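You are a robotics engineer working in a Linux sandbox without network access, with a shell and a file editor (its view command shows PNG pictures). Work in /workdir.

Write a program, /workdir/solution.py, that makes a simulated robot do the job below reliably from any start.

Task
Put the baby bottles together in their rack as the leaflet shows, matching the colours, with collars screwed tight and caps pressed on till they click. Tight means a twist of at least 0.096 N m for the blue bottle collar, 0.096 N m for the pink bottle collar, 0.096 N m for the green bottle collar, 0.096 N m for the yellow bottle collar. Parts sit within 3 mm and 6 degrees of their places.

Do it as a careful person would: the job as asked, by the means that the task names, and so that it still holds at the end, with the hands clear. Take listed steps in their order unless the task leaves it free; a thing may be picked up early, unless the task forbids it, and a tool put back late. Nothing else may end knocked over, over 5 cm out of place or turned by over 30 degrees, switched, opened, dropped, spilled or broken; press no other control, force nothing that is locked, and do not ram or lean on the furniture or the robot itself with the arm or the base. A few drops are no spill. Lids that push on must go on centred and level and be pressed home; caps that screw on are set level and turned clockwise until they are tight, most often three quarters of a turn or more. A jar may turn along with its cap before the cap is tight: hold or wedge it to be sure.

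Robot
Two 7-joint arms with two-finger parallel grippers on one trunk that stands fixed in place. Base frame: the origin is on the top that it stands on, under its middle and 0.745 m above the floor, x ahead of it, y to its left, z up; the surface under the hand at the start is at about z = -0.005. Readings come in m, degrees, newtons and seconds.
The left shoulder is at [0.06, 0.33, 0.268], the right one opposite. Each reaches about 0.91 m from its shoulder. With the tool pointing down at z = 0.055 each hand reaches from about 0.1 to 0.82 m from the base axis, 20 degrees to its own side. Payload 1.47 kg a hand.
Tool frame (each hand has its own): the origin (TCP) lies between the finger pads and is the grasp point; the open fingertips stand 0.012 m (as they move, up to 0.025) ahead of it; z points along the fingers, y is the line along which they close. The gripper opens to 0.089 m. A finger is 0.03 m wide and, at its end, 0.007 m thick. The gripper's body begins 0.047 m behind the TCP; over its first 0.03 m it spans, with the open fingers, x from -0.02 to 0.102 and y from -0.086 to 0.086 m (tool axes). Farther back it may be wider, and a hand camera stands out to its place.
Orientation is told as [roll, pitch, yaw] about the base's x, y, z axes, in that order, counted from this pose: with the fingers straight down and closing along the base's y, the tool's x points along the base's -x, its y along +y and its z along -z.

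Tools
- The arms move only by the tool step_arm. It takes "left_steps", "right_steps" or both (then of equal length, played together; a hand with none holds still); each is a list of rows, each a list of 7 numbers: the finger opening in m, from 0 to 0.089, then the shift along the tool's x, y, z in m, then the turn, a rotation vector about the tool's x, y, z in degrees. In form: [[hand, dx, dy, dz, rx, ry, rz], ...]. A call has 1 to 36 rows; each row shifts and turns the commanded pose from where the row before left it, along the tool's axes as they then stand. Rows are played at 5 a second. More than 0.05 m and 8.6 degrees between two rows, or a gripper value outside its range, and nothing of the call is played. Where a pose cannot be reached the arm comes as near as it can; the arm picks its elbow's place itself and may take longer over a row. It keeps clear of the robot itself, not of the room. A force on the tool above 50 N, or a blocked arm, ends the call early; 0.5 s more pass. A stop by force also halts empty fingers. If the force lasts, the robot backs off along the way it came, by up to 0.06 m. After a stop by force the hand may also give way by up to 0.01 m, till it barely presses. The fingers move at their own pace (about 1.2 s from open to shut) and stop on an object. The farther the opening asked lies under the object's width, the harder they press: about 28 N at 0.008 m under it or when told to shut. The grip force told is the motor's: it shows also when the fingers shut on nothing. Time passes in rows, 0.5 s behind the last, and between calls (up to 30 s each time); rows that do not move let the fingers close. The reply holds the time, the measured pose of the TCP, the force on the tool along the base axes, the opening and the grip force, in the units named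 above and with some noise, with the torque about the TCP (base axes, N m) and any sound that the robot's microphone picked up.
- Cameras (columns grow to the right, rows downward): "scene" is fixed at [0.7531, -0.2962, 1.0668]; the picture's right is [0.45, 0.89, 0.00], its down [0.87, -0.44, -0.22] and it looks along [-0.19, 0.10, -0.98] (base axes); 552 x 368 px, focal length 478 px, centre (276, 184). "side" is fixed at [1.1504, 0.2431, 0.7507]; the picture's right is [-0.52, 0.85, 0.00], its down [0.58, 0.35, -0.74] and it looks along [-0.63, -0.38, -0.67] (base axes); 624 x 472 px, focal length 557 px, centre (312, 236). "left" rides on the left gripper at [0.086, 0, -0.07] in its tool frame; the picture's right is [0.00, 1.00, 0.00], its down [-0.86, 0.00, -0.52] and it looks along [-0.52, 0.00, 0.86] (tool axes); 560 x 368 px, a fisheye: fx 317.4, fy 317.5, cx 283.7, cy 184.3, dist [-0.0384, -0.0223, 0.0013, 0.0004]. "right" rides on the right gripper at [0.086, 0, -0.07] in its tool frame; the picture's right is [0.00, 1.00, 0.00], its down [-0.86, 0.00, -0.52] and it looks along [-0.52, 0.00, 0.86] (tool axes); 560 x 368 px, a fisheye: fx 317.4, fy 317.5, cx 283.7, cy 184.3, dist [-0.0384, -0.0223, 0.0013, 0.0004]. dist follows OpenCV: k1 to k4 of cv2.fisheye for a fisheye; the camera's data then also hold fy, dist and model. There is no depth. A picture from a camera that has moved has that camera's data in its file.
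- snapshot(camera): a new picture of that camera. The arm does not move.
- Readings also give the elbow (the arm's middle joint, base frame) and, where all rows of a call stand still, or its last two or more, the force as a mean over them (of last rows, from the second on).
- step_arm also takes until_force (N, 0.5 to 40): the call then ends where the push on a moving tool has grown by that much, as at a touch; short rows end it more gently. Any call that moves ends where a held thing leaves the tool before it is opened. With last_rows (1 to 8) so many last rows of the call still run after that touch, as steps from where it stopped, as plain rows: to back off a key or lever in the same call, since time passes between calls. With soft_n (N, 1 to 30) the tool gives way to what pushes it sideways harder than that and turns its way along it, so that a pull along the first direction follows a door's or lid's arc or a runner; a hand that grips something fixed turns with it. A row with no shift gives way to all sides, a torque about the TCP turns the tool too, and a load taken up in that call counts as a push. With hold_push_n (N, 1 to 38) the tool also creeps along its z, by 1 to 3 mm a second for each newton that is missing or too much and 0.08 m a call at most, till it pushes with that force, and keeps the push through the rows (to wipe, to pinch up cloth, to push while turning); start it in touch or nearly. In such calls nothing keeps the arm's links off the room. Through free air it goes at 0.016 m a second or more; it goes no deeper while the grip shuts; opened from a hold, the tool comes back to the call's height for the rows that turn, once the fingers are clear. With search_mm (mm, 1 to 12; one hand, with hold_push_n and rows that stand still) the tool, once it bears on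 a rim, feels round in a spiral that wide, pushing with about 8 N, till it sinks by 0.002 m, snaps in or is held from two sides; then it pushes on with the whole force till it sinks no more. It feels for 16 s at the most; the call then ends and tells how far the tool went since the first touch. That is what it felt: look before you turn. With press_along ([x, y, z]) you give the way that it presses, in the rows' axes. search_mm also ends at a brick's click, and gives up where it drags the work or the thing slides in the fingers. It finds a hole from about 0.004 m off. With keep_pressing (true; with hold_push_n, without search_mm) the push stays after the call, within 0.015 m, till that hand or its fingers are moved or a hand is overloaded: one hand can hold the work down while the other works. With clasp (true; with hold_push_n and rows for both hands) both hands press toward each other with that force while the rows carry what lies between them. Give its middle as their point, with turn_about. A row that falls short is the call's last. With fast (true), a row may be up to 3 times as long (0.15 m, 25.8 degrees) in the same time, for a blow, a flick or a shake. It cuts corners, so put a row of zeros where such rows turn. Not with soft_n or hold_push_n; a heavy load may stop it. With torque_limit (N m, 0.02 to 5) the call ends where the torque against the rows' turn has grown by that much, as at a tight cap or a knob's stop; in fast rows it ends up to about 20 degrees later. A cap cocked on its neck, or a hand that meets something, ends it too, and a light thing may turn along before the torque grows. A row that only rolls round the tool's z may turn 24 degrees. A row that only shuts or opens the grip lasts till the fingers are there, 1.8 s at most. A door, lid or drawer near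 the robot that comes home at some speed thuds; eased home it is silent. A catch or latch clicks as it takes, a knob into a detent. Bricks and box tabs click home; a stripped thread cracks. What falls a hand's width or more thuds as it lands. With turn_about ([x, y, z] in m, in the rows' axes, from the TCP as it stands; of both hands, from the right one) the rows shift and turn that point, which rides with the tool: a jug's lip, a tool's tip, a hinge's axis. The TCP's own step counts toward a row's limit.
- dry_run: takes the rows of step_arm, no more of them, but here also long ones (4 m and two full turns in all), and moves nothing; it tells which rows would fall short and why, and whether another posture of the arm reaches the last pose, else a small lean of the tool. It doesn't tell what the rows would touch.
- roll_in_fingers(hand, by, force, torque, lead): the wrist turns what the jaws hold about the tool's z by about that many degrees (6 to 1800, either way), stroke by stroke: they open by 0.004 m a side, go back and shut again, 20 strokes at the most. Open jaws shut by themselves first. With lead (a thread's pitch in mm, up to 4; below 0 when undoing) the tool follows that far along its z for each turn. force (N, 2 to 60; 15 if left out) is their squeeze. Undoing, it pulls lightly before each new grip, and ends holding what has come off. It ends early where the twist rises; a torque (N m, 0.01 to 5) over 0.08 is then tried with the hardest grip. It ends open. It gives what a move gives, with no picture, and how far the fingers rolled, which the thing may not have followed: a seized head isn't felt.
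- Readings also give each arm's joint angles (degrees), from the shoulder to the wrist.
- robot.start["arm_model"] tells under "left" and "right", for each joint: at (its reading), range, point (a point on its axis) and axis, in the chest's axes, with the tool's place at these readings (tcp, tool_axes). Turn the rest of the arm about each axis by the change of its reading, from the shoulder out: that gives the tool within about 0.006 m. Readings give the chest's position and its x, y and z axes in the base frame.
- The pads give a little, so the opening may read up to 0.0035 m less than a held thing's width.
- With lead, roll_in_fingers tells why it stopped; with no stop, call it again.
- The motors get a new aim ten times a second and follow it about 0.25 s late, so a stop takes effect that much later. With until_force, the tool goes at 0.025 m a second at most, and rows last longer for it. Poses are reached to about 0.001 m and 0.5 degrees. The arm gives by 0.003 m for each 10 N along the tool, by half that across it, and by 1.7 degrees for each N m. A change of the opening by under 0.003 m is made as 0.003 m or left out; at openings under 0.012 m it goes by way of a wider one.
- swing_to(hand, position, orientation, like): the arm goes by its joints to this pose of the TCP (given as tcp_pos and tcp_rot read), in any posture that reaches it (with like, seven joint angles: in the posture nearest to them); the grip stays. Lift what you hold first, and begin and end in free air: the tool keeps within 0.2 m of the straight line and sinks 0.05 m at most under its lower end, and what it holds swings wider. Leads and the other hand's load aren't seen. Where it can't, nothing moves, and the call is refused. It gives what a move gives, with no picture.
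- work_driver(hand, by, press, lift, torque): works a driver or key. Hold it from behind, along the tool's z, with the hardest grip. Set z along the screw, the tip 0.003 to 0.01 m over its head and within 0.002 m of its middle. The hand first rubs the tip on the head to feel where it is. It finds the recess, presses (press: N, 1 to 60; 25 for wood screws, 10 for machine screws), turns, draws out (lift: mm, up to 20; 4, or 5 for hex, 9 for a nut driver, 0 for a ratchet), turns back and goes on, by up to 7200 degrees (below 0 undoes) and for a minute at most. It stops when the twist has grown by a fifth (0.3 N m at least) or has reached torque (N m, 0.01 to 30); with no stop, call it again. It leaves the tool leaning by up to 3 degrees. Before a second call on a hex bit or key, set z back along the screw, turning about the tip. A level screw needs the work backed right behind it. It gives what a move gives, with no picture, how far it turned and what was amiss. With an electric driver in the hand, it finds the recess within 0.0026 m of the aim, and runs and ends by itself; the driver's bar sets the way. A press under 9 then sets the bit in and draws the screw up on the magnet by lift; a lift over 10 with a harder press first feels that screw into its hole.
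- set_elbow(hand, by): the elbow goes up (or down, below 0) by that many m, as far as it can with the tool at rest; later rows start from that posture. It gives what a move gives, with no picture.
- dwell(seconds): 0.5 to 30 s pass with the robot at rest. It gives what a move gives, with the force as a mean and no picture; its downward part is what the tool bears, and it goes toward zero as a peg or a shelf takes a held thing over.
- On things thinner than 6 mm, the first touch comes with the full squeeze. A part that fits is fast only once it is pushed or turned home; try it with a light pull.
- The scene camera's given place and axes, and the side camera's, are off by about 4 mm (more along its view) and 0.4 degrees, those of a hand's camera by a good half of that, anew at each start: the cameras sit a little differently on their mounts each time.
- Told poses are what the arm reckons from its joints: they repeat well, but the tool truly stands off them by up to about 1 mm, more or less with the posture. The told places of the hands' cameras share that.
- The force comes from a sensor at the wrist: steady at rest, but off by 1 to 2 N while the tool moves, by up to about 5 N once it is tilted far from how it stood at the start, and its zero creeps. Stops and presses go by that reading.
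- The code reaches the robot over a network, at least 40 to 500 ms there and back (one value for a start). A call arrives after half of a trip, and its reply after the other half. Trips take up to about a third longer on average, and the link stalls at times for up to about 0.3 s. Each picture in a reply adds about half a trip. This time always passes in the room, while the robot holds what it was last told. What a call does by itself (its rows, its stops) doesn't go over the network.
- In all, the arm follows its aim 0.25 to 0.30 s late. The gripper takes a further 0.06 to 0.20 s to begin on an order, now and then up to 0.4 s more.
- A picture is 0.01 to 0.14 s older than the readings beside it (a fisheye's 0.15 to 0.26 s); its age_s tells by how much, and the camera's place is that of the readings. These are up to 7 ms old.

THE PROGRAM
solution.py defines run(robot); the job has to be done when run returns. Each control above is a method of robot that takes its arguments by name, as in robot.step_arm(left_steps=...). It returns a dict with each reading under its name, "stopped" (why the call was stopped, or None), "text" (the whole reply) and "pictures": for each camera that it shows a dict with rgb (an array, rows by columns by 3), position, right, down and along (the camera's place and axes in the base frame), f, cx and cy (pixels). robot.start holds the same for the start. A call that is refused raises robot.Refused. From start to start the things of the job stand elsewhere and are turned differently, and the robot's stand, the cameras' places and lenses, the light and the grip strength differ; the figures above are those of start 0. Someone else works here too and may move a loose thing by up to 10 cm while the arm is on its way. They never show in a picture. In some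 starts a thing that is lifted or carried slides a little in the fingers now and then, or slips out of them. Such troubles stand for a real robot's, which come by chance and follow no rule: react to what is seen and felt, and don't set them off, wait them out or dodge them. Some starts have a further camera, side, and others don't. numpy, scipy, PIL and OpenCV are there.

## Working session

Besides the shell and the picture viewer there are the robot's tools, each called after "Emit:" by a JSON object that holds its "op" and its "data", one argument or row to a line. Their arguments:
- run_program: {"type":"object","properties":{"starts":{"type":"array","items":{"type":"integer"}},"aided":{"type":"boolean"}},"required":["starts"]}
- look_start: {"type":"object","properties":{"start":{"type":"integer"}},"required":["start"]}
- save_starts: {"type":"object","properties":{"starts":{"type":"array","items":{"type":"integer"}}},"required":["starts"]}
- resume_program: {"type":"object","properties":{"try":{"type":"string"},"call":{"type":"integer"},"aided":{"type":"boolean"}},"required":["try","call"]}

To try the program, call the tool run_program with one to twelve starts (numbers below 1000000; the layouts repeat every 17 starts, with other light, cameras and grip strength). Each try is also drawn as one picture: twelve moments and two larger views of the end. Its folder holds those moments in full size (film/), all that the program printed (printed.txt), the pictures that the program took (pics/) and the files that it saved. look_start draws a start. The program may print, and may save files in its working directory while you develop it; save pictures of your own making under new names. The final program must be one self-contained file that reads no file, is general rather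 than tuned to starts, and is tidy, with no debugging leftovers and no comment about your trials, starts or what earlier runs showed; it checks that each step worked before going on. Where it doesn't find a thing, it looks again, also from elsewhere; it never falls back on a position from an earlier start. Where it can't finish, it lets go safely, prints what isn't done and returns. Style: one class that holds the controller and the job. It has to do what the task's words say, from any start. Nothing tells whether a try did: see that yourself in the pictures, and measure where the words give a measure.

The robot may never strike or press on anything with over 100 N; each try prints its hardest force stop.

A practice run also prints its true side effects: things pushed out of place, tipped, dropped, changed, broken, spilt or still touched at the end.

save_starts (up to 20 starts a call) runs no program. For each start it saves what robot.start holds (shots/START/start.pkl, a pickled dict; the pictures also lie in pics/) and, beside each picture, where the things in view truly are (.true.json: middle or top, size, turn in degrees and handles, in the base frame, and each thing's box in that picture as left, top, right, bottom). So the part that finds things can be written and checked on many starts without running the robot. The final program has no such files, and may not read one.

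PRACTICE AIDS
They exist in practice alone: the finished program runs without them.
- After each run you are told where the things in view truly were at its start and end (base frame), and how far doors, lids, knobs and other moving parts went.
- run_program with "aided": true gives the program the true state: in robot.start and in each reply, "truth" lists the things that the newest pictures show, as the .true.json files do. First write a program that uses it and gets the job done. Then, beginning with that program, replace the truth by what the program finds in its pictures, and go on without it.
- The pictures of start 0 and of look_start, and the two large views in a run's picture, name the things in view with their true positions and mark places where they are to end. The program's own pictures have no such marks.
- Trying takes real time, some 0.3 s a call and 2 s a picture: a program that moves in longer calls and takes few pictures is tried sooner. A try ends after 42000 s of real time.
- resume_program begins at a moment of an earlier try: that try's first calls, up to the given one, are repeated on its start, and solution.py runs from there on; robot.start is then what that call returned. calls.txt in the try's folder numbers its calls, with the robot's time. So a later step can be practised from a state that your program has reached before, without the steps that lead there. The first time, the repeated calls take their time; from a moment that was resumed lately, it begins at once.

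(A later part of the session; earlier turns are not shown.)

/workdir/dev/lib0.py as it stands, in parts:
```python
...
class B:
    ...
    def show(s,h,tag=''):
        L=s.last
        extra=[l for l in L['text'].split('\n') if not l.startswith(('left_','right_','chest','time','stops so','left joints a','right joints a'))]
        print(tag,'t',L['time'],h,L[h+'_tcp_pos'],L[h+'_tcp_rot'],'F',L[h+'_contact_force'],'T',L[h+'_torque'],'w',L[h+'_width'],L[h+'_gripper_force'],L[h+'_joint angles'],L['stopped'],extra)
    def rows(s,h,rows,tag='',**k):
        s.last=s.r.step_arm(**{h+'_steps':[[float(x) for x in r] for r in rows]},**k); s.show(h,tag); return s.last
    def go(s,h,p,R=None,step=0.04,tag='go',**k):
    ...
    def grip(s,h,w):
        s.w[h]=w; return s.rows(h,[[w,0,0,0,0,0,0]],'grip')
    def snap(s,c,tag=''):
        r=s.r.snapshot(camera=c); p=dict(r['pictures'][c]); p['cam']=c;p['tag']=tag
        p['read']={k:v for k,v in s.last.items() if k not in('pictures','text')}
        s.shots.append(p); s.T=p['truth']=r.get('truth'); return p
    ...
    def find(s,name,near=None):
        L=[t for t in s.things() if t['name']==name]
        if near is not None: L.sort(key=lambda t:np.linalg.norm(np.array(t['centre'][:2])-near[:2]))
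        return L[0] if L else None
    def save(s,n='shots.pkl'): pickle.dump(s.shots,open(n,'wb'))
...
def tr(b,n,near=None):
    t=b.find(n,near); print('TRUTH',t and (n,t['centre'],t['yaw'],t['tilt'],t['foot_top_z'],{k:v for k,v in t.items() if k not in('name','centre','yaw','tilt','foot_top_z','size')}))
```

```bash
cd /workdir; sed -i "s/'stops so',/'stops so','stopped in',/" dev/lib0.py; cat dev/lib0.py - > solution.py <<'E'
def run(robot):
    b=B(robot); L='left';Rr='right'
    c=np.array([0.5185,-0.0757])
    def T():
        b.snap(Rr);tr(b,'green bottle collar');tr(b,'green baby bottle')
    w=0.035
    b.go(L,[0.56,0.2,0.2])
    b.rows(Rr,[[w,0,0,0,0,0,0]]*5,hold_push_n=5,search_mm=3);T()
    b.rows(Rr,[[w,0,0,0,0,0,6]]*15,hold_push_n=5);T()
    b.grip(Rr,0.058);T()
    b.rows(Rr,[[0.058,0,0,0,0,0,-20]]*14)
    b.grip(Rr,w);T()
    b.rows(Rr,[[w,0,0,0,0,0,6]]*15,hold_push_n=5);T()
    for i in range(7):
        b.rows(Rr,[[w,0,0,0,0,0,6]]*5,hold_push_n=5);T()
    b.grip(Rr,0.058);T()
    b.rows(Rr,[[0.058,0,0,0,0,0,-20]]*14)
    b.grip(Rr,w);T()
    for i in range(8):
        b.rows(Rr,[[w,0,0,0,0,0,6]]*5,hold_push_n=5 if i<4 else 15);T()
    b.save()
E
```

```text
(no output)
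```

Emit:
{"op": "resume_program", "data": {
  "try": "006_start0",
  "call": 45,
  "aided": true
}}

```text
start 0: the program ran to its end; ended at 118 s after 47 calls; force stops 0; side effects: by collar2 is still touched; picture: runs/008_start0/film.png
truly, at the start (base frame, m): blue baby bottle middle [0.398, -0.36, 0.054], turned -20.0 degrees; bottle teat middle [0.649, -0.471, 0.016], turned -109.0 degrees; pink baby bottle middle [0.729, 0.12, 0.054], turned 67.0 degrees; bottle teat middle [0.624, -0.151, 0.025], turned -141.0 degrees; green baby bottle middle [0.61, 0.101, 0.054], turned 37.0 degrees; bottle teat middle [0.634, -0.075, 0.025], turned -163.0 degrees; yellow baby bottle middle [0.707, -0.321, 0.045], turned -22.0 degrees; bottle teat middle [0.718, -0.241, 0.016], turned 175.0 degrees; blue bottle collar middle [0.679, -0.008, 0.014], turned 168.0 degrees; blue bottle cap middle [0.391, -0.465, 0.023], turned -25.0 degrees; pink bottle collar middle [0.398, -0.201, 0.014], turned -152.0 degrees; pink bottle cap middle [0.389, 0.225, 0.016], turned 108.0 degrees; green bottle collar middle [0.573, -0.246, 0.014], turned -99.0 degrees; green bottle cap middle [0.563, -0.476, 0.025], turned -19.0 degrees; yellow bottle collar middle [0.781, -0.02, 0.005], turned -142.0 degrees; yellow bottle cap middle [0.749, -0.102, 0.016], turned 97.0 degrees
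truly, at the end (base frame, m): blue baby bottle middle [0.398, -0.36, 0.054], turned -20.0 degrees; bottle teat middle [0.649, -0.471, 0.016], turned -109.0 degrees; pink baby bottle middle [0.729, 0.12, 0.054], turned 67.0 degrees; bottle teat middle [0.624, -0.151, 0.025], turned -141.0 degrees; green baby bottle middle [0.522, -0.074, 0.059], turned 29.0 degrees; bottle teat middle [0.523, -0.073, 0.125], turned 180.0 degrees; yellow baby bottle middle [0.707, -0.321, 0.045], turned -22.0 degrees; bottle teat middle [0.718, -0.241, 0.016], turned 175.0 degrees; blue bottle collar middle [0.679, -0.008, 0.014], turned 168.0 degrees; blue bottle cap middle [0.391, -0.465, 0.023], turned -26.0 degrees; pink bottle collar middle [0.398, -0.201, 0.014], turned -152.0 degrees; pink bottle cap middle [0.389, 0.225, 0.016], turned 108.0 degrees; green bottle collar middle [0.523, -0.074, 0.108], turned -9.0 degrees; green bottle cap middle [0.563, -0.476, 0.025], turned -19.0 degrees; yellow bottle collar middle [0.781, -0.02, 0.005], turned -142.0 degrees; yellow bottle cap middle [0.749, -0.102, 0.016], turned 97.0 degrees
 -87.6] None []
TRUTH ('green bottle collar', [0.521, -0.075, 0.11], -158.0, 0, [0.1, 0.119], {})
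TRUTH ('green baby bottle', [0.521, -0.075, 0.059], 32.0, 0, [0.009, 0.109], {})
 t 105.2 right [0.521, -0.0748, 0.1202] [-0.2, -0.1, -84.9] F [-2.0, -0.7, 4.5] T [-0.06, 0.11, 0.02] w 0.0455 27.5 [6.5, 19.7, 24.3, 112.1, -10.4, 50.5, -58.9] None []
TRUTH ('green bottle collar', [0.522, -0.075, 0.11], 172.0, 0, [0.1, 0.119], {})
TRUTH ('green baby bottle', [0.521, -0.075, 0.059], 31.0, 0, [0.009, 0.109], {})
 t 107.2 right [0.5207, -0.075, 0.1198] [0.0, -0.1, -115.1] F [-1.3, -0.5, 3.8] T [-0.09, 0.07, 0.01] w 0.0455 27.3 [10.6, 19.0, 19.8, 112.5, -8.4, 49.9, -30.1] None []
TRUTH ('green bottle collar', [0.522, -0.075, 0.109], 142.0, 0, [0.1, 0.119], {})
TRUTH ('green baby bottle', [0.521, -0.075, 0.059], 31.0, 0, [0.009, 0.109], {})
 t 109.2 right [0.5209, -0.0747, 0.1195] [0.2, -0.1, -144.8] F [-1.3, -1.2, 5.3] T [-0.14, 0.05, 0.01] w 0.0455 27.3 [14.7, 18.7, 15.4, 112.5, -6.7, 49.8, -1.5] None []
TRUTH ('green bottle collar', [0.522, -0.075, 0.109], 112.0, 0, [0.099, 0.119], {})
TRUTH ('green baby bottle', [0.521, -0.075, 0.059], 31.0, 0, [0.009, 0.109], {})
 t 111.2 right [0.5225, -0.0744, 0.1192] [0.0, 0.3, -174.9] F [-2.5, -1.8, 13.8] T [-0.15, 0.02, 0.02] w 0.0455 26.6 [18.7, 18.5, 11.0, 112.5, -4.7, 49.1, 27.2] None []
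TRUTH ('green bottle collar', [0.523, -0.074, 0.109], 82.0, 1, [0.099, 0.119], {})
TRUTH ('green baby bottle', [0.522, -0.074, 0.059], 30.0, 1, [0.009, 0.109], {})
 t 113.2 right [0.5226, -0.0746, 0.1188] [0.1, 0.4, 155.0] F [-3.1, -2.8, 14.5] T [-0.26, 0.1, 0.02] w 0.0455 26.6 [22.9, 18.4, 6.6, 112.5, -3.3, 49.2, 56.4] None []
TRUTH ('green bottle collar', [0.523, -0.074, 0.109], 52.0, 1, [0.098, 0.119], {})
TRUTH ('green baby bottle', [0.522, -0.074, 0.059], 30.0, 1, [0.009, 0.109], {})
 t 115.2 right [0.5219, -0.0745, 0.1182] [0.1, 0.5, 125.0] F [-3.9, -2.5, 14.8] T [-0.24, 0.14, 0.02] w 0.0455 26.8 [27.1, 18.3, 2.2, 112.4, -1.6, 49.3, 85.3] None []
TRUTH ('green bottle collar', [0.523, -0.074, 0.108], 21.0, 1, [0.098, 0.118], {})
TRUTH ('green baby bottle', [0.522, -0.074, 0.059], 30.0, 1, [0.009, 0.109], {})
 t 117.1 right [0.522, -0.0743, 0.1178] [0.0, 0.2, 95.2] F [-4.4, -2.7, 15.2] T [-0.17, 0.26, 0.01] w 0.0455 26.7 [30.9, 18.4, -2.0, 112.4, 0.5, 49.3, 113.5] None []
TRUTH ('green bottle collar', [0.523, -0.074, 0.108], -9.0, 1, [0.098, 0.118], {})
TRUTH ('green baby bottle', [0.522, -0.074, 0.059], 29.0, 1, [0.009, 0.109], {})
```

```bash
cd /workdir; R=$(ls -d runs/* | tail -1); cut -c1-330 $R/printed.txt | head -48; tail -3 $R/calls.txt
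```

```text
go[0.56 0.2  0.2 ] t 61.7 left [0.5593, 0.1997, 0.2] [0.1, -44.9, -105.1] F [-0.2, -0.2, -0.4] T [-0.02, 0.0, 0.01] w 0.0887 0.0 [2.9, 19.6, -6.8, 103.2, 45.2, 79.6, 53.5] None []
 t 65.0 right [0.5203, -0.0752, 0.1295] [0.1, -0.1, 165.0] F [-0.2, 0.0, 0.6] T [-0.02, 0.01, 0.0] w 0.0464 27.7 [17.6, 17.5, 12.2, 112.0, -4.7, 51.1, 47.3] stopped in row 5 (right hand): it sank and bears again, or is held from two sides; the commanded pose is now the measured one ['the right tool went since the first touch: [0
TRUTH ('green bottle collar', [0.52, -0.074, 0.113], -98.0, 0, [0.104, 0.123], {})
TRUTH ('green baby bottle', [0.52, -0.075, 0.059], 36.0, 0, [0.009, 0.109], {})
 t 69.0 right [0.521, -0.075, 0.1287] [0.2, 0.3, 75.1] F [-1.7, -1.0, 5.4] T [-0.08, 0.12, 0.02] w 0.0464 27.6 [28.9, 17.3, 0.1, 111.8, -0.1, 51.2, 133.9] None []
TRUTH ('green bottle collar', [0.522, -0.074, 0.113], 172.0, 1, [0.103, 0.123], {})
TRUTH ('green baby bottle', [0.521, -0.075, 0.059], 36.0, 1, [0.009, 0.109], {})
grip t 70.8 right [0.5209, -0.0751, 0.1287] [0.2, 0.2, 75.1] F [0.0, 0.1, 0.0] T [-0.01, 0.01, 0.0] w 0.0576 0.0 [28.9, 17.3, 0.1, 111.9, -0.1, 51.1, 134.0] None []
TRUTH ('green bottle collar', [0.521, -0.075, 0.112], 172.0, 0, [0.103, 0.122], {})
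TRUTH ('green baby bottle', [0.521, -0.075, 0.059], 36.0, 0, [0.009, 0.108], {})
 t 74.6 right [0.5204, -0.0743, 0.1266] [0.1, -0.2, -4.9] F [-0.1, -0.2, 0.2] T [0.05, -0.01, -0.01] w 0.0576 0.1 [-6.4, 21.6, 38.6, 112.1, -17.0, 51.8, -134.2] None []
grip t 76.1 right [0.5206, -0.0747, 0.1266] [-0.3, 0.0, -5.1] F [-0.4, 0.2, 0.3] T [-0.03, -0.04, 0.0] w 0.0468 27.4 [-6.0, 21.8, 38.4, 111.6, -17.2, 52.5, -133.8] None []
TRUTH ('green bottle collar', [0.521, -0.075, 0.113], 172.0, 0, [0.103, 0.122], {})
TRUTH ('green baby bottle', [0.521, -0.075, 0.059], 36.0, 0, [0.009, 0.109], {})
 t 80.1 right [0.5209, -0.0749, 0.1256] [-0.4, -0.3, -94.8] F [-1.3, -0.8, 3.9] T [-0.06, 0.09, 0.02] w 0.0468 28.3 [6.6, 19.3, 24.3, 111.6, -10.0, 51.6, -49.2] None []
TRUTH ('green bottle collar', [0.522, -0.074, 0.112], 82.0, 1, [0.102, 0.122], {})
TRUTH ('green baby bottle', [0.521, -0.075, 0.059], 35.0, 1, [0.009, 0.109], {})
 t 82.0 right [0.5209, -0.0746, 0.1254] [-0.1, -0.2, -125.0] F [-1.3, -0.6, 3.3] T [-0.06, 0.0, 0.02] w 0.0468 27.9 [10.6, 18.6, 19.9, 111.9, -8.0, 51.0, -20.3] None []
TRUTH ('green bottle collar', [0.522, -0.074, 0.112], 52.0, 1, [0.102, 0.122], {})
TRUTH ('green baby bottle', [0.521, -0.074, 0.059], 35.0, 1, [0.009, 0.109], {})
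 t 84.0 right [0.5209, -0.0744, 0.1251] [0.4, 0.0, -155.0] F [-1.1, -1.5, 5.4] T [-0.15, 0.01, 0.02] w 0.0468 27.8 [14.8, 18.2, 15.5, 112.1, -6.6, 50.6, 8.7] None []
TRUTH ('green bottle collar', [0.522, -0.074, 0.112], 22.0, 1, [0.102, 0.122], {})
TRUTH ('green baby bottle', [0.522, -0.075, 0.059], 34.0, 1, [0.009, 0.109], {})
 t 86.0 right [0.5211, -0.0749, 0.125] [0.3, 0.1, 175.3] F [-1.8, -1.9, 5.5] T [-0.25, 0.08, 0.02] w 0.0468 27.6 [18.6, 17.9, 11.3, 112.2, -4.9, 50.4, 37.1] None []
TRUTH ('green bottle collar', [0.523, -0.075, 0.111], -8.0, 1, [0.101, 0.121], {})
TRUTH ('green baby bottle', [0.522, -0.075, 0.059], 34.0, 1, [0.009, 0.109], {})
 t 87.9 right [0.5203, -0.0748, 0.1246] [0.4, 0.1, 145.1] F [-1.5, -0.8, 4.9] T [-0.19, 0.04, 0.02] w 0.0468 27.4 [22.4, 17.8, 7.2, 112.1, -3.2, 50.6, 66.2] None []
TRUTH ('green bottle collar', [0.522, -0.075, 0.111], -38.0, 1, [0.101, 0.121], {})
TRUTH ('green baby bottle', [0.521, -0.075, 0.059], 34.0, 1, [0.009, 0.109], {})
 t 90.0 right [0.52, -0.0745, 0.1242] [0.3, 0.2, 115.0] F [-1.5, -0.7, 3.9] T [-0.09, 0.07, -0.01] w 0.0468 27.9 [26.2, 17.7, 3.2, 112.2, -1.5, 50.5, 95.1] None []
TRUTH ('green bottle collar', [0.521, -0.075, 0.11], -68.0, 0, [0.101, 0.12], {})
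TRUTH ('green baby bottle', [0.521, -0.075, 0.059], 33.0, 0, [0.009, 0.108], {})
 t 91.9 right [0.5205, -0.0746, 0.1238] [0.2, 0.0, 85.3] F [-0.8, 0.3, 3.3] T [-0.03, 0.04, 0.02] w 0.0468 28.0 [29.8, 17.7, -0.8, 112.3, 0.4, 50.2, 123.4] None []
TRUTH ('green bottle collar', [0.521, -0.075, 0.11], -98.0, 0, [0.101, 0.12], {})
TRUTH ('green baby bottle', [0.521, -0.075, 0.059], 33.0, 0, [0.009, 0.108], {})
 t 93.9 right [0.521, -0.0747, 0.1235] [0.1, -0.2, 55.3] F [-1.3, 0.0, 5.0] T [0.03, 0.03, 0.01] w 0.0468 27.8 [33.5, 17.6, -4.9, 112.5, 2.2, 49.8, 152.2] None []
TRUTH ('green bottle collar', [0.521, -0.075, 0.11], -128.0, 0, [0.1, 0.12], {})
TRUTH ('green baby bottle', [0.521, -0.075, 0.059], 33.0, 0, [0.009, 0.109], {})
grip t 95.9 right [0.521, -0.0747, 0.1236] [0.1, 0.0, 55.2] F [0.0, 0.2, 0.1] T [-0.02, 0.0, 0.0] w 0.058 0.1 [33.5, 17.7, -4.9, 112.3, 2.1, 50.1, 152.3] None []
TRUTH ('green bottle collar', [0.521, -0.075, 0.11], -128.0, 0, [0.101, 0.12], {})
TRUTH ('green baby bottle', [0.521, -0.075, 0.059], 33.0, 0, [0.009, 0.108], {})
 t 99.8 right [0.5195, -0.0745, 0.1203] [-0.2, -0.1, -24.7] F [-0.6, -0.5, 0.0] T [0.08, -0.08, 0.0] w 0.058 0.0 [-2.1, 21.2, 33.9, 112.3, -15.2, 51.0, -115.6] None []
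grip t 101.2 right [0.5199, -0.0748, 0.1208] [-0.2, -0.1, -24.9] F [0.0, 0.2, 0.3] T [0.0, 0.01, 0.0] w 0.0455 27.8 [-2.0, 21.1, 33.8, 112.3, -15.1, 51.0, -115.5] None []
TRUTH ('green bottle collar', [0.521, -0.075, 0.11], -128.0, 0, [0.1, 0.12], {})
TRUTH ('green baby bottle', [0.521, -0.075, 0.059], 33.0, 0, [0.009, 0.109], {})
 t 103.2 right [0.5207, -0.0751, 0.1205] [-0.1, 0.1, -54.7] F [-1.3, -0.2, 4.0] T [-0.09, 0.11, 0.02] w 0.0455 27.6 [2.1, 20.2, 29.1, 112.3, -12.5, 50.5, -87.6] None []
TRUTH ('green bottle collar', [0.521, -0.075, 0.11], -158.0, 0, [0.1, 0.119], {})
TRUTH ('green baby bottle', [0.521, -0.075, 0.059], 32.0, 0, [0.009, 0.109], {})
90 115.3 s snapshot
91 117.1 s step_arm
92 117.3 s snapshot
```

```bash
cd /workdir; cat dev/lib0.py - > solution.py <<'E'
def run(robot):
    b=B(robot); L='left';Rr='right'
    c=np.array([0.5185,-0.0757])
    def T():
        b.snap(Rr);tr(b,'green bottle collar');tr(b,'green baby bottle')
    w=0.035
    b.grip(Rr,0.058)
    b.rows(Rr,[[0.058,0,0,-0.008,0,0,0]]+[[0.058,0,0,0,0,0,-20]]*13)
    b.grip(Rr,w);T()
    for i in range(9):
        b.rows(Rr,[[w,0,0,0,0,0,6]]*5,hold_push_n=8);T()
    b.save()
E
```

```text
(no output)
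```

Emit:
{"op": "resume_program", "data": {
  "try": "008_start0",
  "call": 91,
  "aided": true
}}

```text
start 0: the program ran to its end; ended at 142 s after 22 calls; force stops 0; side effects: by collar2 is still touched; picture: runs/009_start0/film.png
truly, at the start (base frame, m): blue baby bottle middle [0.398, -0.36, 0.054], turned -20.0 degrees; bottle teat middle [0.649, -0.471, 0.016], turned -109.0 degrees; pink baby bottle middle [0.729, 0.12, 0.054], turned 67.0 degrees; bottle teat middle [0.624, -0.151, 0.025], turned -141.0 degrees; green baby bottle middle [0.61, 0.101, 0.054], turned 37.0 degrees; bottle teat middle [0.634, -0.075, 0.025], turned -163.0 degrees; yellow baby bottle middle [0.707, -0.321, 0.045], turned -22.0 degrees; bottle teat middle [0.718, -0.241, 0.016], turned 175.0 degrees; blue bottle collar middle [0.679, -0.008, 0.014], turned 168.0 degrees; blue bottle cap middle [0.391, -0.465, 0.023], turned -25.0 degrees; pink bottle collar middle [0.398, -0.201, 0.014], turned -152.0 degrees; pink bottle cap middle [0.389, 0.225, 0.016], turned 108.0 degrees; green bottle collar middle [0.573, -0.246, 0.014], turned -99.0 degrees; green bottle cap middle [0.563, -0.476, 0.025], turned -19.0 degrees; yellow bottle collar middle [0.781, -0.02, 0.005], turned -142.0 degrees; yellow bottle cap middle [0.749, -0.102, 0.016], turned 97.0 degrees
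truly, at the end (base frame, m): blue baby bottle middle [0.398, -0.36, 0.054], turned -20.0 degrees; bottle teat middle [0.649, -0.471, 0.016], turned -109.0 degrees; pink baby bottle middle [0.729, 0.121, 0.054], turned 67.0 degrees; bottle teat middle [0.624, -0.151, 0.025], turned -141.0 degrees; green baby bottle middle [0.521, -0.074, 0.059], turned -144.0 degrees; bottle teat middle [0.522, -0.075, 0.125], turned 6.0 degrees; yellow baby bottle middle [0.707, -0.321, 0.045], turned -22.0 degrees; bottle teat middle [0.718, -0.241, 0.016], turned 175.0 degrees; blue bottle collar middle [0.679, -0.008, 0.014], turned 168.0 degrees; blue bottle cap middle [0.391, -0.465, 0.023], turned -26.0 degrees; pink bottle collar middle [0.398, -0.201, 0.014], turned -152.0 degrees; pink bottle cap middle [0.389, 0.225, 0.016], turned 108.0 degrees; green bottle collar middle [0.522, -0.074, 0.107], turned 81.0 degrees; green bottle cap middle [0.563, -0.476, 0.025], turned -19.0 degrees; yellow bottle collar middle [0.781, -0.02, 0.005], turned -142.0 degrees; yellow bottle cap middle [0.749, -0.102, 0.016], turned 97.0 degrees
one []
TRUTH ('green bottle collar', [0.522, -0.075, 0.107], -69.0, 0, [0.098, 0.117], {})
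TRUTH ('green baby bottle', [0.522, -0.075, 0.059], 28.0, 0, [0.009, 0.108], {})
 t 129.8 right [0.521, -0.0743, 0.1157] [0.0, -0.2, -94.7] F [-2.6, -1.2, 8.8] T [-0.1, 0.24, 0.06] w 0.0468 27.8 [9.5, 19.8, 21.2, 112.4, -9.5, 49.6, -49.6] None []
TRUTH ('green bottle collar', [0.522, -0.074, 0.107], -99.0, 0, [0.098, 0.117], {})
TRUTH ('green baby bottle', [0.522, -0.074, 0.059], 26.0, 0, [0.009, 0.108], {})
 t 131.8 right [0.5213, -0.0744, 0.1156] [0.0, -0.1, -124.7] F [-2.0, -0.3, 8.2] T [-0.03, 0.19, 0.06] w 0.0468 27.7 [13.5, 19.3, 16.7, 112.4, -7.2, 49.3, -21.2] None []
TRUTH ('green bottle collar', [0.522, -0.074, 0.107], -129.0, 0, [0.098, 0.117], {})
TRUTH ('green baby bottle', [0.522, -0.074, 0.059], -1.0, 0, [0.009, 0.108], {})
 t 133.8 right [0.5218, -0.0744, 0.1158] [0.1, 0.3, -154.8] F [-1.4, -0.4, 7.5] T [-0.12, 0.13, 0.08] w 0.0468 28.2 [17.5, 18.7, 12.3, 112.9, -5.4, 48.6, 7.6] None []
TRUTH ('green bottle collar', [0.522, -0.074, 0.107], -159.0, 0, [0.098, 0.117], {})
TRUTH ('green baby bottle', [0.522, -0.074, 0.059], -30.0, 0, [0.009, 0.108], {})
 t 135.8 right [0.5216, -0.0748, 0.1157] [0.0, 0.5, 175.4] F [-0.8, -0.5, 7.2] T [-0.13, 0.08, 0.07] w 0.0468 27.7 [21.6, 18.4, 8.0, 113.1, -3.7, 48.4, 36.3] None []
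TRUTH ('green bottle collar', [0.522, -0.075, 0.107], 171.0, 0, [0.097, 0.117], {})
TRUTH ('green baby bottle', [0.522, -0.074, 0.059], -54.0, 0, [0.009, 0.108], {})
 t 137.8 right [0.5209, -0.0747, 0.1153] [0.1, 0.2, 145.3] F [-1.7, -0.8, 8.1] T [-0.1, 0.18, 0.08] w 0.0468 28.4 [25.6, 18.4, 3.8, 112.8, -1.9, 48.9, 65.1] None []
TRUTH ('green bottle collar', [0.521, -0.074, 0.107], 141.0, 0, [0.098, 0.117], {})
TRUTH ('green baby bottle', [0.521, -0.074, 0.059], -84.0, 0, [0.009, 0.108], {})
 t 139.8 right [0.5205, -0.0747, 0.1153] [0.1, 0.1, 115.2] F [-3.0, -1.8, 7.3] T [-0.15, 0.26, 0.06] w 0.0468 27.4 [29.5, 18.4, -0.4, 112.8, 0.1, 49.0, 93.8] None []
TRUTH ('green bottle collar', [0.521, -0.074, 0.107], 111.0, 0, [0.097, 0.117], {})
TRUTH ('green baby bottle', [0.521, -0.074, 0.059], -114.0, 0, [0.009, 0.109], {})
 t 141.7 right [0.521, -0.0746, 0.1154] [0.3, 0.0, 85.3] F [-2.5, -0.4, 7.8] T [-0.05, 0.18, 0.11] w 0.0468 27.9 [33.2, 18.6, -4.6, 112.5, 2.2, 49.3, 122.1] None []
TRUTH ('green bottle collar', [0.522, -0.074, 0.107], 81.0, 0, [0.098, 0.117], {})
TRUTH ('green baby bottle', [0.521, -0.074, 0.059], -144.0, 0, [0.009, 0.109], {})
```

```bash
cd /workdir; R=$(ls -d runs/* | tail -1); cut -c1-330 $R/printed.txt | head -14; tail -22 $R/calls.txt
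```

```text
grip t 118.9 right [0.5216, -0.0743, 0.1181] [0.0, 0.3, 95.2] F [0.1, 0.2, 0.1] T [-0.02, 0.02, -0.01] w 0.0576 0.1 [30.9, 18.4, -2.0, 112.3, 0.5, 49.5, 113.5] None []
 t 122.4 right [0.5197, -0.0746, 0.1161] [-0.2, 0.0, -4.5] F [-0.4, -0.1, 0.0] T [0.02, -0.06, 0.0] w 0.0576 0.0 [-3.6, 22.0, 35.5, 112.4, -16.7, 50.6, -134.8] None []
grip t 123.9 right [0.5202, -0.0749, 0.1168] [-0.2, 0.0, -5.0] F [0.1, 0.1, 0.3] T [-0.03, 0.01, 0.0] w 0.0468 28.0 [-3.5, 22.0, 35.4, 112.4, -16.5, 50.7, -134.4] None []
TRUTH ('green bottle collar', [0.521, -0.075, 0.108], -9.0, 0, [0.098, 0.118], {})
TRUTH ('green baby bottle', [0.521, -0.075, 0.059], 29.0, 0, [0.009, 0.109], {})
 t 125.9 right [0.5207, -0.0744, 0.1163] [-0.2, -0.4, -34.7] F [-1.0, -0.4, 6.1] T [-0.09, 0.07, 0.0] w 0.0468 27.7 [1.0, 21.0, 30.5, 112.4, -14.3, 50.2, -106.3] None []
TRUTH ('green bottle collar', [0.522, -0.075, 0.108], -39.0, 0, [0.098, 0.117], {})
TRUTH ('green baby bottle', [0.522, -0.075, 0.059], 28.0, 0, [0.009, 0.108], {})
 t 127.9 right [0.5208, -0.0746, 0.1159] [-0.1, -0.2, -64.7] F [-1.8, -0.2, 6.7] T [-0.06, 0.16, 0.01] w 0.0468 28.4 [5.3, 20.3, 25.7, 112.4, -11.7, 49.9, -78.1] None []
TRUTH ('green bottle collar', [0.522, -0.075, 0.107], -69.0, 0, [0.098, 0.117], {})
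TRUTH ('green baby bottle', [0.522, -0.075, 0.059], 28.0, 0, [0.009, 0.108], {})
 t 129.8 right [0.521, -0.0743, 0.1157] [0.0, -0.2, -94.7] F [-2.6, -1.2, 8.8] T [-0.1, 0.24, 0.06] w 0.0468 27.8 [9.5, 19.8, 21.2, 112.4, -9.5, 49.6, -49.6] None []
TRUTH ('green bottle collar', [0.522, -0.074, 0.107], -99.0, 0, [0.098, 0.117], {})
TRUTH ('green baby bottle', [0.522, -0.074, 0.059], 26.0, 0, [0.009, 0.108], {})
92 118.9 s step_arm
93 122.4 s step_arm
94 123.9 s step_arm
95 124.0 s snapshot
96 125.9 s step_arm
97 126.1 s snapshot
98 127.9 s step_arm
99 128.1 s snapshot
100 129.8 s step_arm
101 130.0 s snapshot
102 131.8 s step_arm
103 132.0 s snapshot
104 133.8 s step_arm
105 134.0 s snapshot
106 135.8 s step_arm
107 136.0 s snapshot
108 137.8 s step_arm
109 138.0 s snapshot
110 139.8 s step_arm
111 139.9 s snapshot
112 141.7 s step_arm
113 141.9 s snapshot
```

```bash
cd /workdir; cat dev/lib0.py - > solution.py <<'E'
def run(robot):
    b=B(robot); L='left';Rr='right'
    def T():
        b.T=b.last['truth'];a=b.find('green bottle collar');c=b.find('green baby bottle');print('   rel',(a['yaw']-c['yaw'])%360,c['yaw'],a['centre'])
    w=0.03
    for f in (15,20,25,30,38):
        b.rows(Rr,[[w,0,0,0,0,0,0]]*5+[[w,0,0,0,0,0,3]]*8,hold_push_n=f,tag=str(f));T()
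    for i in range(12):
        b.rows(Rr,[[w,0,0,0,0,0,-1.5]]*2,hold_push_n=35,tag='undo');T()
    for i in range(16):
        b.rows(Rr,[[w,0,0,0,0,0,1.5]]*2,hold_push_n=35,tag='do');T()
E
```

```text
(no output)
```

Emit:
{"op": "resume_program", "data": {
  "try": "009_start0",
  "call": 102,
  "aided": true
}}

```text
start 0: the program ran to its end; ended at 181 s after 33 calls; force stops 0; side effects: by bottle2 is still touched; by collar2 is still touched; picture: runs/010_start0/film.png
truly, at the start (base frame, m): blue baby bottle middle [0.398, -0.36, 0.054], turned -20.0 degrees; bottle teat middle [0.649, -0.471, 0.016], turned -109.0 degrees; pink baby bottle middle [0.729, 0.12, 0.054], turned 67.0 degrees; bottle teat middle [0.624, -0.151, 0.025], turned -141.0 degrees; green baby bottle middle [0.61, 0.101, 0.054], turned 37.0 degrees; bottle teat middle [0.634, -0.075, 0.025], turned -163.0 degrees; yellow baby bottle middle [0.707, -0.321, 0.045], turned -22.0 degrees; bottle teat middle [0.718, -0.241, 0.016], turned 175.0 degrees; blue bottle collar middle [0.679, -0.008, 0.014], turned 168.0 degrees; blue bottle cap middle [0.391, -0.465, 0.023], turned -25.0 degrees; pink bottle collar middle [0.398, -0.201, 0.014], turned -152.0 degrees; pink bottle cap middle [0.389, 0.225, 0.016], turned 108.0 degrees; green bottle collar middle [0.573, -0.246, 0.014], turned -99.0 degrees; green bottle cap middle [0.563, -0.476, 0.025], turned -19.0 degrees; yellow bottle collar middle [0.781, -0.02, 0.005], turned -142.0 degrees; yellow bottle cap middle [0.749, -0.102, 0.016], turned 97.0 degrees
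truly, at the end (base frame, m): blue baby bottle middle [0.399, -0.359, 0.054], turned -20.0 degrees; bottle teat middle [0.649, -0.471, 0.016], turned -109.0 degrees; pink baby bottle middle [0.73, 0.121, 0.054], turned 67.0 degrees; bottle teat middle [0.625, -0.15, 0.025], turned -141.0 degrees; green baby bottle middle [0.526, -0.07, 0.059], turned -111.0 degrees; bottle teat middle [0.527, -0.07, 0.125], turned 39.0 degrees; yellow baby bottle middle [0.707, -0.321, 0.045], turned -22.0 degrees; bottle teat middle [0.718, -0.241, 0.016], turned 175.0 degrees; blue bottle collar middle [0.68, -0.007, 0.014], turned 168.0 degrees; blue bottle cap middle [0.391, -0.464, 0.023], turned -26.0 degrees; pink bottle collar middle [0.399, -0.2, 0.014], turned -152.0 degrees; pink bottle cap middle [0.389, 0.225, 0.016], turned 108.0 degrees; green bottle collar middle [0.526, -0.07, 0.107], turned 115.0 degrees; green bottle cap middle [0.564, -0.475, 0.025], turned -19.0 degrees; yellow bottle collar middle [0.781, -0.02, 0.005], turned -142.0 degrees; yellow bottle cap middle [0.749, -0.102, 0.016], turned 97.0 degrees
, 0.1055] [-0.2, 0.3, 136.5] F [-5.7, -5.5, 35.1] T [-0.52, 0.6, 0.28] w 0.0461 27.9 [27.9, 20.1, 1.0, 112.3, -0.7, 47.4, 72.8] None []
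   rel 226.0 -78.0 [0.525, -0.071, 0.107]
do t 169.2 right [0.5267, -0.074, 0.1055] [-0.2, 0.3, 133.5] F [-5.5, -5.2, 35.1] T [-0.53, 0.64, 0.32] w 0.0461 28.4 [28.3, 20.1, 0.5, 112.3, -0.5, 47.4, 75.6] None []
   rel 226.0 -81.0 [0.525, -0.071, 0.107]
do t 170.2 right [0.5267, -0.074, 0.1055] [-0.2, 0.2, 130.4] F [-5.6, -5.4, 35.1] T [-0.56, 0.62, 0.28] w 0.0461 27.9 [28.8, 20.1, 0.0, 112.2, -0.2, 47.5, 78.5] None []
   rel 226.0 -84.0 [0.525, -0.071, 0.107]
do t 171.3 right [0.5268, -0.0739, 0.1055] [-0.2, 0.2, 127.6] F [-5.6, -6.1, 35.0] T [-0.48, 0.6, 0.34] w 0.0461 27.5 [29.2, 20.2, -0.5, 112.2, 0.0, 47.5, 81.2] None []
   rel 226.0 -87.0 [0.525, -0.071, 0.107]
do t 172.6 right [0.5263, -0.0736, 0.1055] [-0.4, 0.5, 124.4] F [-4.9, -5.8, 35.6] T [-0.5, 0.73, 0.28] w 0.0461 27.9 [29.9, 20.0, -1.1, 112.5, 0.0, 47.1, 84.5] None []
   rel 226.0 -90.0 [0.525, -0.07, 0.107]
do t 173.8 right [0.5264, -0.0735, 0.1055] [-0.4, 0.5, 121.4] F [-5.5, -6.0, 36.0] T [-0.43, 0.75, 0.22] w 0.0461 27.8 [30.4, 20.0, -1.6, 112.4, 0.2, 47.2, 87.4] None []
   rel 226.0 -93.0 [0.525, -0.07, 0.107]
do t 174.9 right [0.5268, -0.0738, 0.1055] [-0.2, 0.1, 118.6] F [-6.4, -6.6, 35.5] T [-0.43, 0.6, 0.38] w 0.0461 27.7 [30.6, 20.2, -1.9, 112.1, 0.8, 47.6, 89.6] None []
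   rel 226.0 -96.0 [0.526, -0.07, 0.107]
do t 176.0 right [0.5264, -0.0738, 0.1055] [-0.2, 0.2, 115.5] F [-5.0, -5.7, 33.5] T [-0.33, 0.54, 0.27] w 0.0461 28.0 [31.1, 20.1, -2.5, 112.2, 0.9, 47.5, 92.6] None []
   rel 226.0 -99.0 [0.526, -0.07, 0.107]
do t 177.1 right [0.5264, -0.0738, 0.1055] [-0.1, 0.1, 112.6] F [-6.7, -6.4, 35.5] T [-0.32, 0.62, 0.3] w 0.0461 28.0 [31.5, 20.2, -2.9, 112.0, 1.2, 47.7, 95.4] None []
   rel 226.0 -102.0 [0.526, -0.07, 0.107]
do t 178.2 right [0.5263, -0.0738, 0.1055] [-0.1, 0.1, 109.5] F [-6.1, -6.4, 34.1] T [-0.33, 0.6, 0.25] w 0.0461 28.2 [31.9, 20.2, -3.4, 112.1, 1.5, 47.7, 98.2] None []
   rel 226.0 -105.0 [0.526, -0.07, 0.107]
do t 179.3 right [0.5262, -0.0737, 0.1055] [-0.1, 0.0, 106.4] F [-6.3, -6.7, 33.9] T [-0.31, 0.52, 0.25] w 0.0461 27.7 [32.4, 20.2, -3.9, 112.1, 1.8, 47.7, 101.1] None []
   rel 226.0 -108.0 [0.526, -0.07, 0.107]
do t 180.6 right [0.526, -0.0737, 0.1055] [-0.3, 0.0, 103.1] F [-6.6, -6.5, 34.3] T [-0.26, 0.67, 0.14] w 0.0461 27.4 [33.0, 20.1, -4.4, 112.3, 2.0, 47.4, 104.3] None []
   rel 226.0 -111.0 [0.526, -0.07, 0.107]
```

```bash
cd /workdir; R=$(ls -d runs/* | tail -1); sed -E 's/\[[^]]*\] (None|stopp)/\1/' $R/printed.txt | cut -c1-330  | paste - - | head -24; tail -2 $R/calls.txt
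```

```text
15 t 135.7 right [0.5223, -0.0737, 0.1134] [0.2, 0.5, -148.9] F [-2.9, -1.2, 13.7] T [-0.07, 0.13, 0.02] w 0.0468 27.6 None []	   rel 226.0 -14.0 [0.522, -0.074, 0.107]
20 t 139.0 right [0.5241, -0.0731, 0.1062] [0.2, 0.5, -172.3] F [-3.7, -2.0, 20.2] T [-0.19, 0.12, 0.23] w 0.0461 27.5 None []	   rel 226.0 -28.0 [0.522, -0.073, 0.107]
25 t 142.3 right [0.5237, -0.075, 0.1059] [0.2, 0.5, 163.6] F [-5.3, -4.6, 24.2] T [-0.43, 0.29, 0.22] w 0.0455 28.2 None []	   rel 225.0 -50.0 [0.521, -0.074, 0.107]
30 t 145.6 right [0.5236, -0.076, 0.1058] [0.4, 0.2, 139.7] F [-8.6, -8.4, 30.3] T [-0.37, 0.5, 0.39] w 0.0461 27.3 None []	   rel 226.0 -73.0 [0.521, -0.073, 0.107]
38 t 148.9 right [0.5248, -0.0791, 0.1057] [0.7, 0.0, 115.7] F [-10.9, -15.5, 38.2] T [-0.29, 0.97, 0.51] w 0.0475 28.0 None []	   rel 225.0 -84.0 [0.521, -0.07, 0.107]
undo t 150.0 right [0.5259, -0.0794, 0.1057] [0.5, 0.0, 117.7] F [-8.7, -13.6, 34.3] T [-0.28, 0.85, 0.09] w 0.0475 28.1 None []	   rel 226.0 -83.0 [0.522, -0.07, 0.107]
undo t 151.1 right [0.5266, -0.0793, 0.1056] [0.1, 0.1, 120.4] F [-6.3, -12.6, 33.1] T [-0.22, 0.68, 0.06] w 0.0475 28.6 None []	   rel 226.0 -81.0 [0.523, -0.071, 0.107]
undo t 152.2 right [0.527, -0.0789, 0.1055] [-0.1, 0.0, 123.2] F [-6.0, -12.1, 33.9] T [-0.29, 0.68, 0.05] w 0.0475 28.2 None []	   rel 226.0 -80.0 [0.523, -0.072, 0.107]
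undo t 153.3 right [0.5274, -0.0778, 0.1055] [0.0, 0.1, 126.5] F [-6.1, -12.0, 35.1] T [-0.33, 0.62, -0.01] w 0.0472 28.1 None []	   rel 226.0 -79.0 [0.524, -0.072, 0.107]
undo t 154.6 right [0.5271, -0.0768, 0.1056] [-0.1, 0.1, 129.6] F [-5.9, -10.3, 35.0] T [-0.35, 0.61, 0.01] w 0.0468 27.2 None []	   rel 225.0 -78.0 [0.524, -0.072, 0.107]
undo t 155.7 right [0.5266, -0.0761, 0.1057] [-0.3, 0.0, 132.5] F [-6.5, -8.3, 34.9] T [-0.32, 0.61, 0.01] w 0.0464 28.1 None []	   rel 226.0 -78.0 [0.524, -0.072, 0.107]
undo t 156.8 right [0.5265, -0.0752, 0.1057] [-0.2, -0.1, 135.3] F [-6.5, -7.4, 34.5] T [-0.33, 0.69, -0.14] w 0.0461 28.2 None []	   rel 226.0 -77.0 [0.524, -0.072, 0.107]
undo t 157.9 right [0.5262, -0.0745, 0.1054] [-0.1, 0.1, 138.2] F [-6.0, -6.3, 34.5] T [-0.36, 0.76, -0.17] w 0.0461 27.1 None []	   rel 226.0 -76.0 [0.524, -0.072, 0.107]
undo t 159.0 right [0.5262, -0.0741, 0.1054] [-0.1, 0.1, 141.0] F [-5.9, -6.5, 34.4] T [-0.37, 0.78, -0.23] w 0.0461 28.1 None []	   rel 226.0 -74.0 [0.524, -0.072, 0.107]
undo t 160.2 right [0.5263, -0.0739, 0.1054] [-0.2, 0.1, 144.2] F [-5.9, -5.7, 34.1] T [-0.39, 0.78, -0.23] w 0.0461 27.5 None []	   rel 226.0 -71.0 [0.524, -0.072, 0.107]
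undo t 161.3 right [0.5266, -0.0735, 0.1054] [-0.1, 0.2, 147.1] F [-5.1, -4.3, 34.7] T [-0.32, 0.72, -0.2] w 0.0461 27.5 None []	   rel 226.0 -68.0 [0.524, -0.071, 0.107]
undo t 162.5 right [0.5267, -0.0734, 0.1055] [-0.1, 0.3, 150.2] F [-5.9, -4.7, 35.5] T [-0.47, 0.8, -0.29] w 0.0461 27.8 None []	   rel 226.0 -65.0 [0.525, -0.071, 0.107]
do t 163.6 right [0.527, -0.0735, 0.1055] [-0.1, 0.2, 148.6] F [-5.6, -5.7, 35.1] T [-0.52, 0.6, 0.26] w 0.0461 27.9 None []	   rel 226.0 -66.0 [0.525, -0.071, 0.107]
do t 164.7 right [0.527, -0.0737, 0.1055] [-0.2, 0.3, 145.7] F [-6.0, -5.5, 35.2] T [-0.55, 0.59, 0.34] w 0.0461 27.7 None []	   rel 226.0 -69.0 [0.525, -0.071, 0.107]
do t 165.8 right [0.5268, -0.0739, 0.1055] [-0.2, 0.4, 142.5] F [-5.8, -5.7, 35.0] T [-0.55, 0.59, 0.39] w 0.0461 27.7 None []	   rel 226.0 -72.0 [0.525, -0.071, 0.107]
do t 166.8 right [0.5267, -0.0739, 0.1055] [-0.2, 0.4, 139.5] F [-5.4, -6.0, 35.3] T [-0.54, 0.63, 0.33] w 0.0461 28.2 None []	   rel 226.0 -75.0 [0.525, -0.071, 0.107]
do t 168.0 right [0.5268, -0.074, 0.1055] [-0.2, 0.3, 136.5] F [-5.7, -5.5, 35.1] T [-0.52, 0.6, 0.28] w 0.0461 27.9 None []	   rel 226.0 -78.0 [0.525, -0.071, 0.107]
do t 169.2 right [0.5267, -0.074, 0.1055] [-0.2, 0.3, 133.5] F [-5.5, -5.2, 35.1] T [-0.53, 0.64, 0.32] w 0.0461 28.4 None []	   rel 226.0 -81.0 [0.525, -0.071, 0.107]
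do t 170.2 right [0.5267, -0.074, 0.1055] [-0.2, 0.2, 130.4] F [-5.6, -5.4, 35.1] T [-0.56, 0.62, 0.28] w 0.0461 27.9 None []	   rel 226.0 -84.0 [0.525, -0.071, 0.107]
134 179.3 s step_arm
135 180.6 s step_arm
```

```bash
cd /workdir; cat dev/lib0.py - > solution.py <<'E'
def run(robot):
    b=B(robot); L='left';Rr='right'
    def T():
        b.T=b.last['truth'];a=b.find('green bottle collar');c=b.find('green baby bottle');print('   rel',(a['yaw']-c['yaw'])%360,c['yaw'],a['centre'])
    w=0.03
    b.grip(Rr,0.056)
    b.rows(Rr,[[0.056,0,0,-0.016,0,0,0]]+[[0.056,0,0,0,0,0,0]]*2)
    for i in range(7):
        b.grip(Rr,w);b.grip(Rr,0.05)
        b.rows(Rr,[[0.05,0,0,-0.0015,0,0,0]])
    b.rows(Rr,[[0.05,0,0,0.003,0,0,0]])
    b.grip(Rr,w)
    for f in (8,12,16,22):
        for i in range(6):
            b.rows(Rr,[[w,0,0,0,0,0,0]]*(8 if i==0 else 0)+[[w,0,0,0,0,0,2]]*3,hold_push_n=f,tag=str(f));T()
        for i in range(8):
            b.rows(Rr,[[w,0,0,0,0,0,0]]*(8 if i==0 else 0)+[[w,0,0,0,0,0,-0.5]]*2,hold_push_n=25,tag='undo');T()
E
```

```text
(no output)
```

Emit:
{"op": "resume_program", "data": {
  "try": "009_start0",
  "call": 98,
  "aided": true
}}

```text
start 0: the program ran to its end; ended at 239 s after 81 calls; force stops 0; side effects: by collar2 is still touched; picture: runs/011_start0/film.png
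truly, at the start (base frame, m): blue baby bottle middle [0.398, -0.36, 0.054], turned -20.0 degrees; bottle teat middle [0.649, -0.471, 0.016], turned -109.0 degrees; pink baby bottle middle [0.729, 0.12, 0.054], turned 67.0 degrees; bottle teat middle [0.624, -0.151, 0.025], turned -141.0 degrees; green baby bottle middle [0.61, 0.101, 0.054], turned 37.0 degrees; bottle teat middle [0.634, -0.075, 0.025], turned -163.0 degrees; yellow baby bottle middle [0.707, -0.321, 0.045], turned -22.0 degrees; bottle teat middle [0.718, -0.241, 0.016], turned 175.0 degrees; blue bottle collar middle [0.679, -0.008, 0.014], turned 168.0 degrees; blue bottle cap middle [0.391, -0.465, 0.023], turned -25.0 degrees; pink bottle collar middle [0.398, -0.201, 0.014], turned -152.0 degrees; pink bottle cap middle [0.389, 0.225, 0.016], turned 108.0 degrees; green bottle collar middle [0.573, -0.246, 0.014], turned -99.0 degrees; green bottle cap middle [0.563, -0.476, 0.025], turned -19.0 degrees; yellow bottle collar middle [0.781, -0.02, 0.005], turned -142.0 degrees; yellow bottle cap middle [0.749, -0.102, 0.016], turned 97.0 degrees
truly, at the end (base frame, m): blue baby bottle middle [0.399, -0.359, 0.054], turned -20.0 degrees; bottle teat middle [0.649, -0.471, 0.016], turned -109.0 degrees; pink baby bottle middle [0.73, 0.121, 0.054], turned 67.0 degrees; bottle teat middle [0.624, -0.15, 0.025], turned -141.0 degrees; green baby bottle middle [0.526, -0.072, 0.059], turned -50.0 degrees; bottle teat middle [0.527, -0.072, 0.125], turned 101.0 degrees; yellow baby bottle middle [0.707, -0.321, 0.045], turned -22.0 degrees; bottle teat middle [0.718, -0.241, 0.016], turned 175.0 degrees; blue bottle collar middle [0.68, -0.008, 0.014], turned 168.0 degrees; blue bottle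 cap middle [0.391, -0.465, 0.023], turned -26.0 degrees; pink bottle collar middle [0.399, -0.2, 0.014], turned -152.0 degrees; pink bottle cap middle [0.389, 0.225, 0.016], turned 108.0 degrees; green bottle collar middle [0.526, -0.072, 0.107], turned 177.0 degrees; green bottle cap middle [0.564, -0.476, 0.025], turned -19.0 degrees; yellow bottle collar middle [0.781, -0.02, 0.005], turned -142.0 degrees; yellow bottle cap middle [0.749, -0.102, 0.016], turned 97.0 degrees
[-4.1, -2.1, 21.9] T [-0.14, 0.18, 0.17] w 0.0403 25.0 [18.2, 17.4, 11.9, 111.6, -5.0, 50.8, 19.1] None []
   rel 226.0 -38.0 [0.524, -0.072, 0.107]
22 t 225.7 right [0.5235, -0.0724, 0.1336] [0.0, 0.7, -172.6] F [-4.1, -1.7, 21.8] T [-0.15, 0.18, 0.18] w 0.0403 25.0 [18.9, 17.3, 11.1, 111.6, -4.6, 50.9, 24.9] None []
   rel 226.0 -44.0 [0.524, -0.072, 0.107]
22 t 227.1 right [0.5235, -0.0724, 0.1336] [0.1, 0.7, -178.4] F [-3.8, -2.3, 22.8] T [-0.2, 0.2, 0.23] w 0.0403 25.2 [19.7, 17.3, 10.2, 111.6, -4.4, 50.9, 30.7] None []
   rel 226.0 -50.0 [0.524, -0.072, 0.107]
22 t 228.4 right [0.5236, -0.0722, 0.1336] [0.1, 0.7, 175.6] F [-3.1, -1.0, 21.4] T [-0.21, 0.21, 0.21] w 0.0403 24.9 [20.6, 17.3, 9.4, 111.4, -4.2, 51.0, 36.6] None []
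   rel 226.0 -56.0 [0.524, -0.072, 0.107]
undo t 231.1 right [0.5247, -0.0727, 0.1333] [0.0, 0.5, 175.8] F [-3.1, -1.5, 24.3] T [-0.32, 0.17, -0.05] w 0.0403 25.1 [20.4, 17.5, 9.4, 111.3, -4.0, 51.1, 36.0] None []
   rel 226.0 -56.0 [0.525, -0.072, 0.107]
undo t 232.2 right [0.5249, -0.0724, 0.1333] [0.1, 0.7, 177.0] F [-3.3, -1.6, 24.5] T [-0.25, 0.18, -0.06] w 0.0403 25.2 [20.4, 17.5, 9.5, 111.3, -4.2, 51.0, 35.1] None []
   rel 226.0 -55.0 [0.525, -0.072, 0.107]
undo t 233.3 right [0.5255, -0.0724, 0.1335] [0.1, 0.5, 177.7] F [-3.7, -2.4, 26.4] T [-0.34, 0.21, -0.06] w 0.0403 24.8 [20.2, 17.7, 9.6, 110.9, -4.2, 51.3, 34.3] None []
   rel 226.0 -54.0 [0.526, -0.072, 0.107]
undo t 234.4 right [0.5254, -0.0725, 0.1335] [0.1, 0.8, 178.9] F [-3.0, -2.0, 24.5] T [-0.25, 0.2, -0.06] w 0.0403 25.4 [20.1, 17.5, 9.7, 111.3, -4.4, 50.8, 33.2] None []
   rel 226.0 -53.0 [0.526, -0.072, 0.107]
undo t 235.5 right [0.5255, -0.0725, 0.1335] [0.1, 0.9, 180.0] F [-2.6, -2.7, 25.7] T [-0.29, 0.19, -0.1] w 0.0403 24.7 [20.0, 17.5, 9.9, 111.4, -4.5, 50.8, 32.3] None []
   rel 226.0 -52.0 [0.526, -0.072, 0.107]
undo t 236.6 right [0.5255, -0.0729, 0.1335] [-0.1, 0.9, -179.4] F [-1.2, -1.3, 23.3] T [-0.3, 0.12, -0.06] w 0.0403 24.8 [19.7, 17.4, 10.0, 111.5, -4.2, 50.6, 31.3] None []
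   rel 226.0 -51.0 [0.526, -0.073, 0.107]
undo t 237.7 right [0.5257, -0.0729, 0.1335] [-0.1, 1.0, -178.1] F [-2.0, -1.9, 25.0] T [-0.3, 0.12, -0.11] w 0.0403 24.6 [19.6, 17.4, 10.2, 111.6, -4.4, 50.5, 30.2] None []
   rel 227.0 -51.0 [0.526, -0.073, 0.107]
undo t 238.8 right [0.5259, -0.0729, 0.1335] [-0.1, 0.7, -177.1] F [-2.0, -2.0, 24.1] T [-0.36, 0.1, -0.11] w 0.0403 24.8 [19.4, 17.5, 10.4, 111.3, -4.3, 50.8, 29.1] None []
   rel 227.0 -50.0 [0.526, -0.072, 0.107]
```

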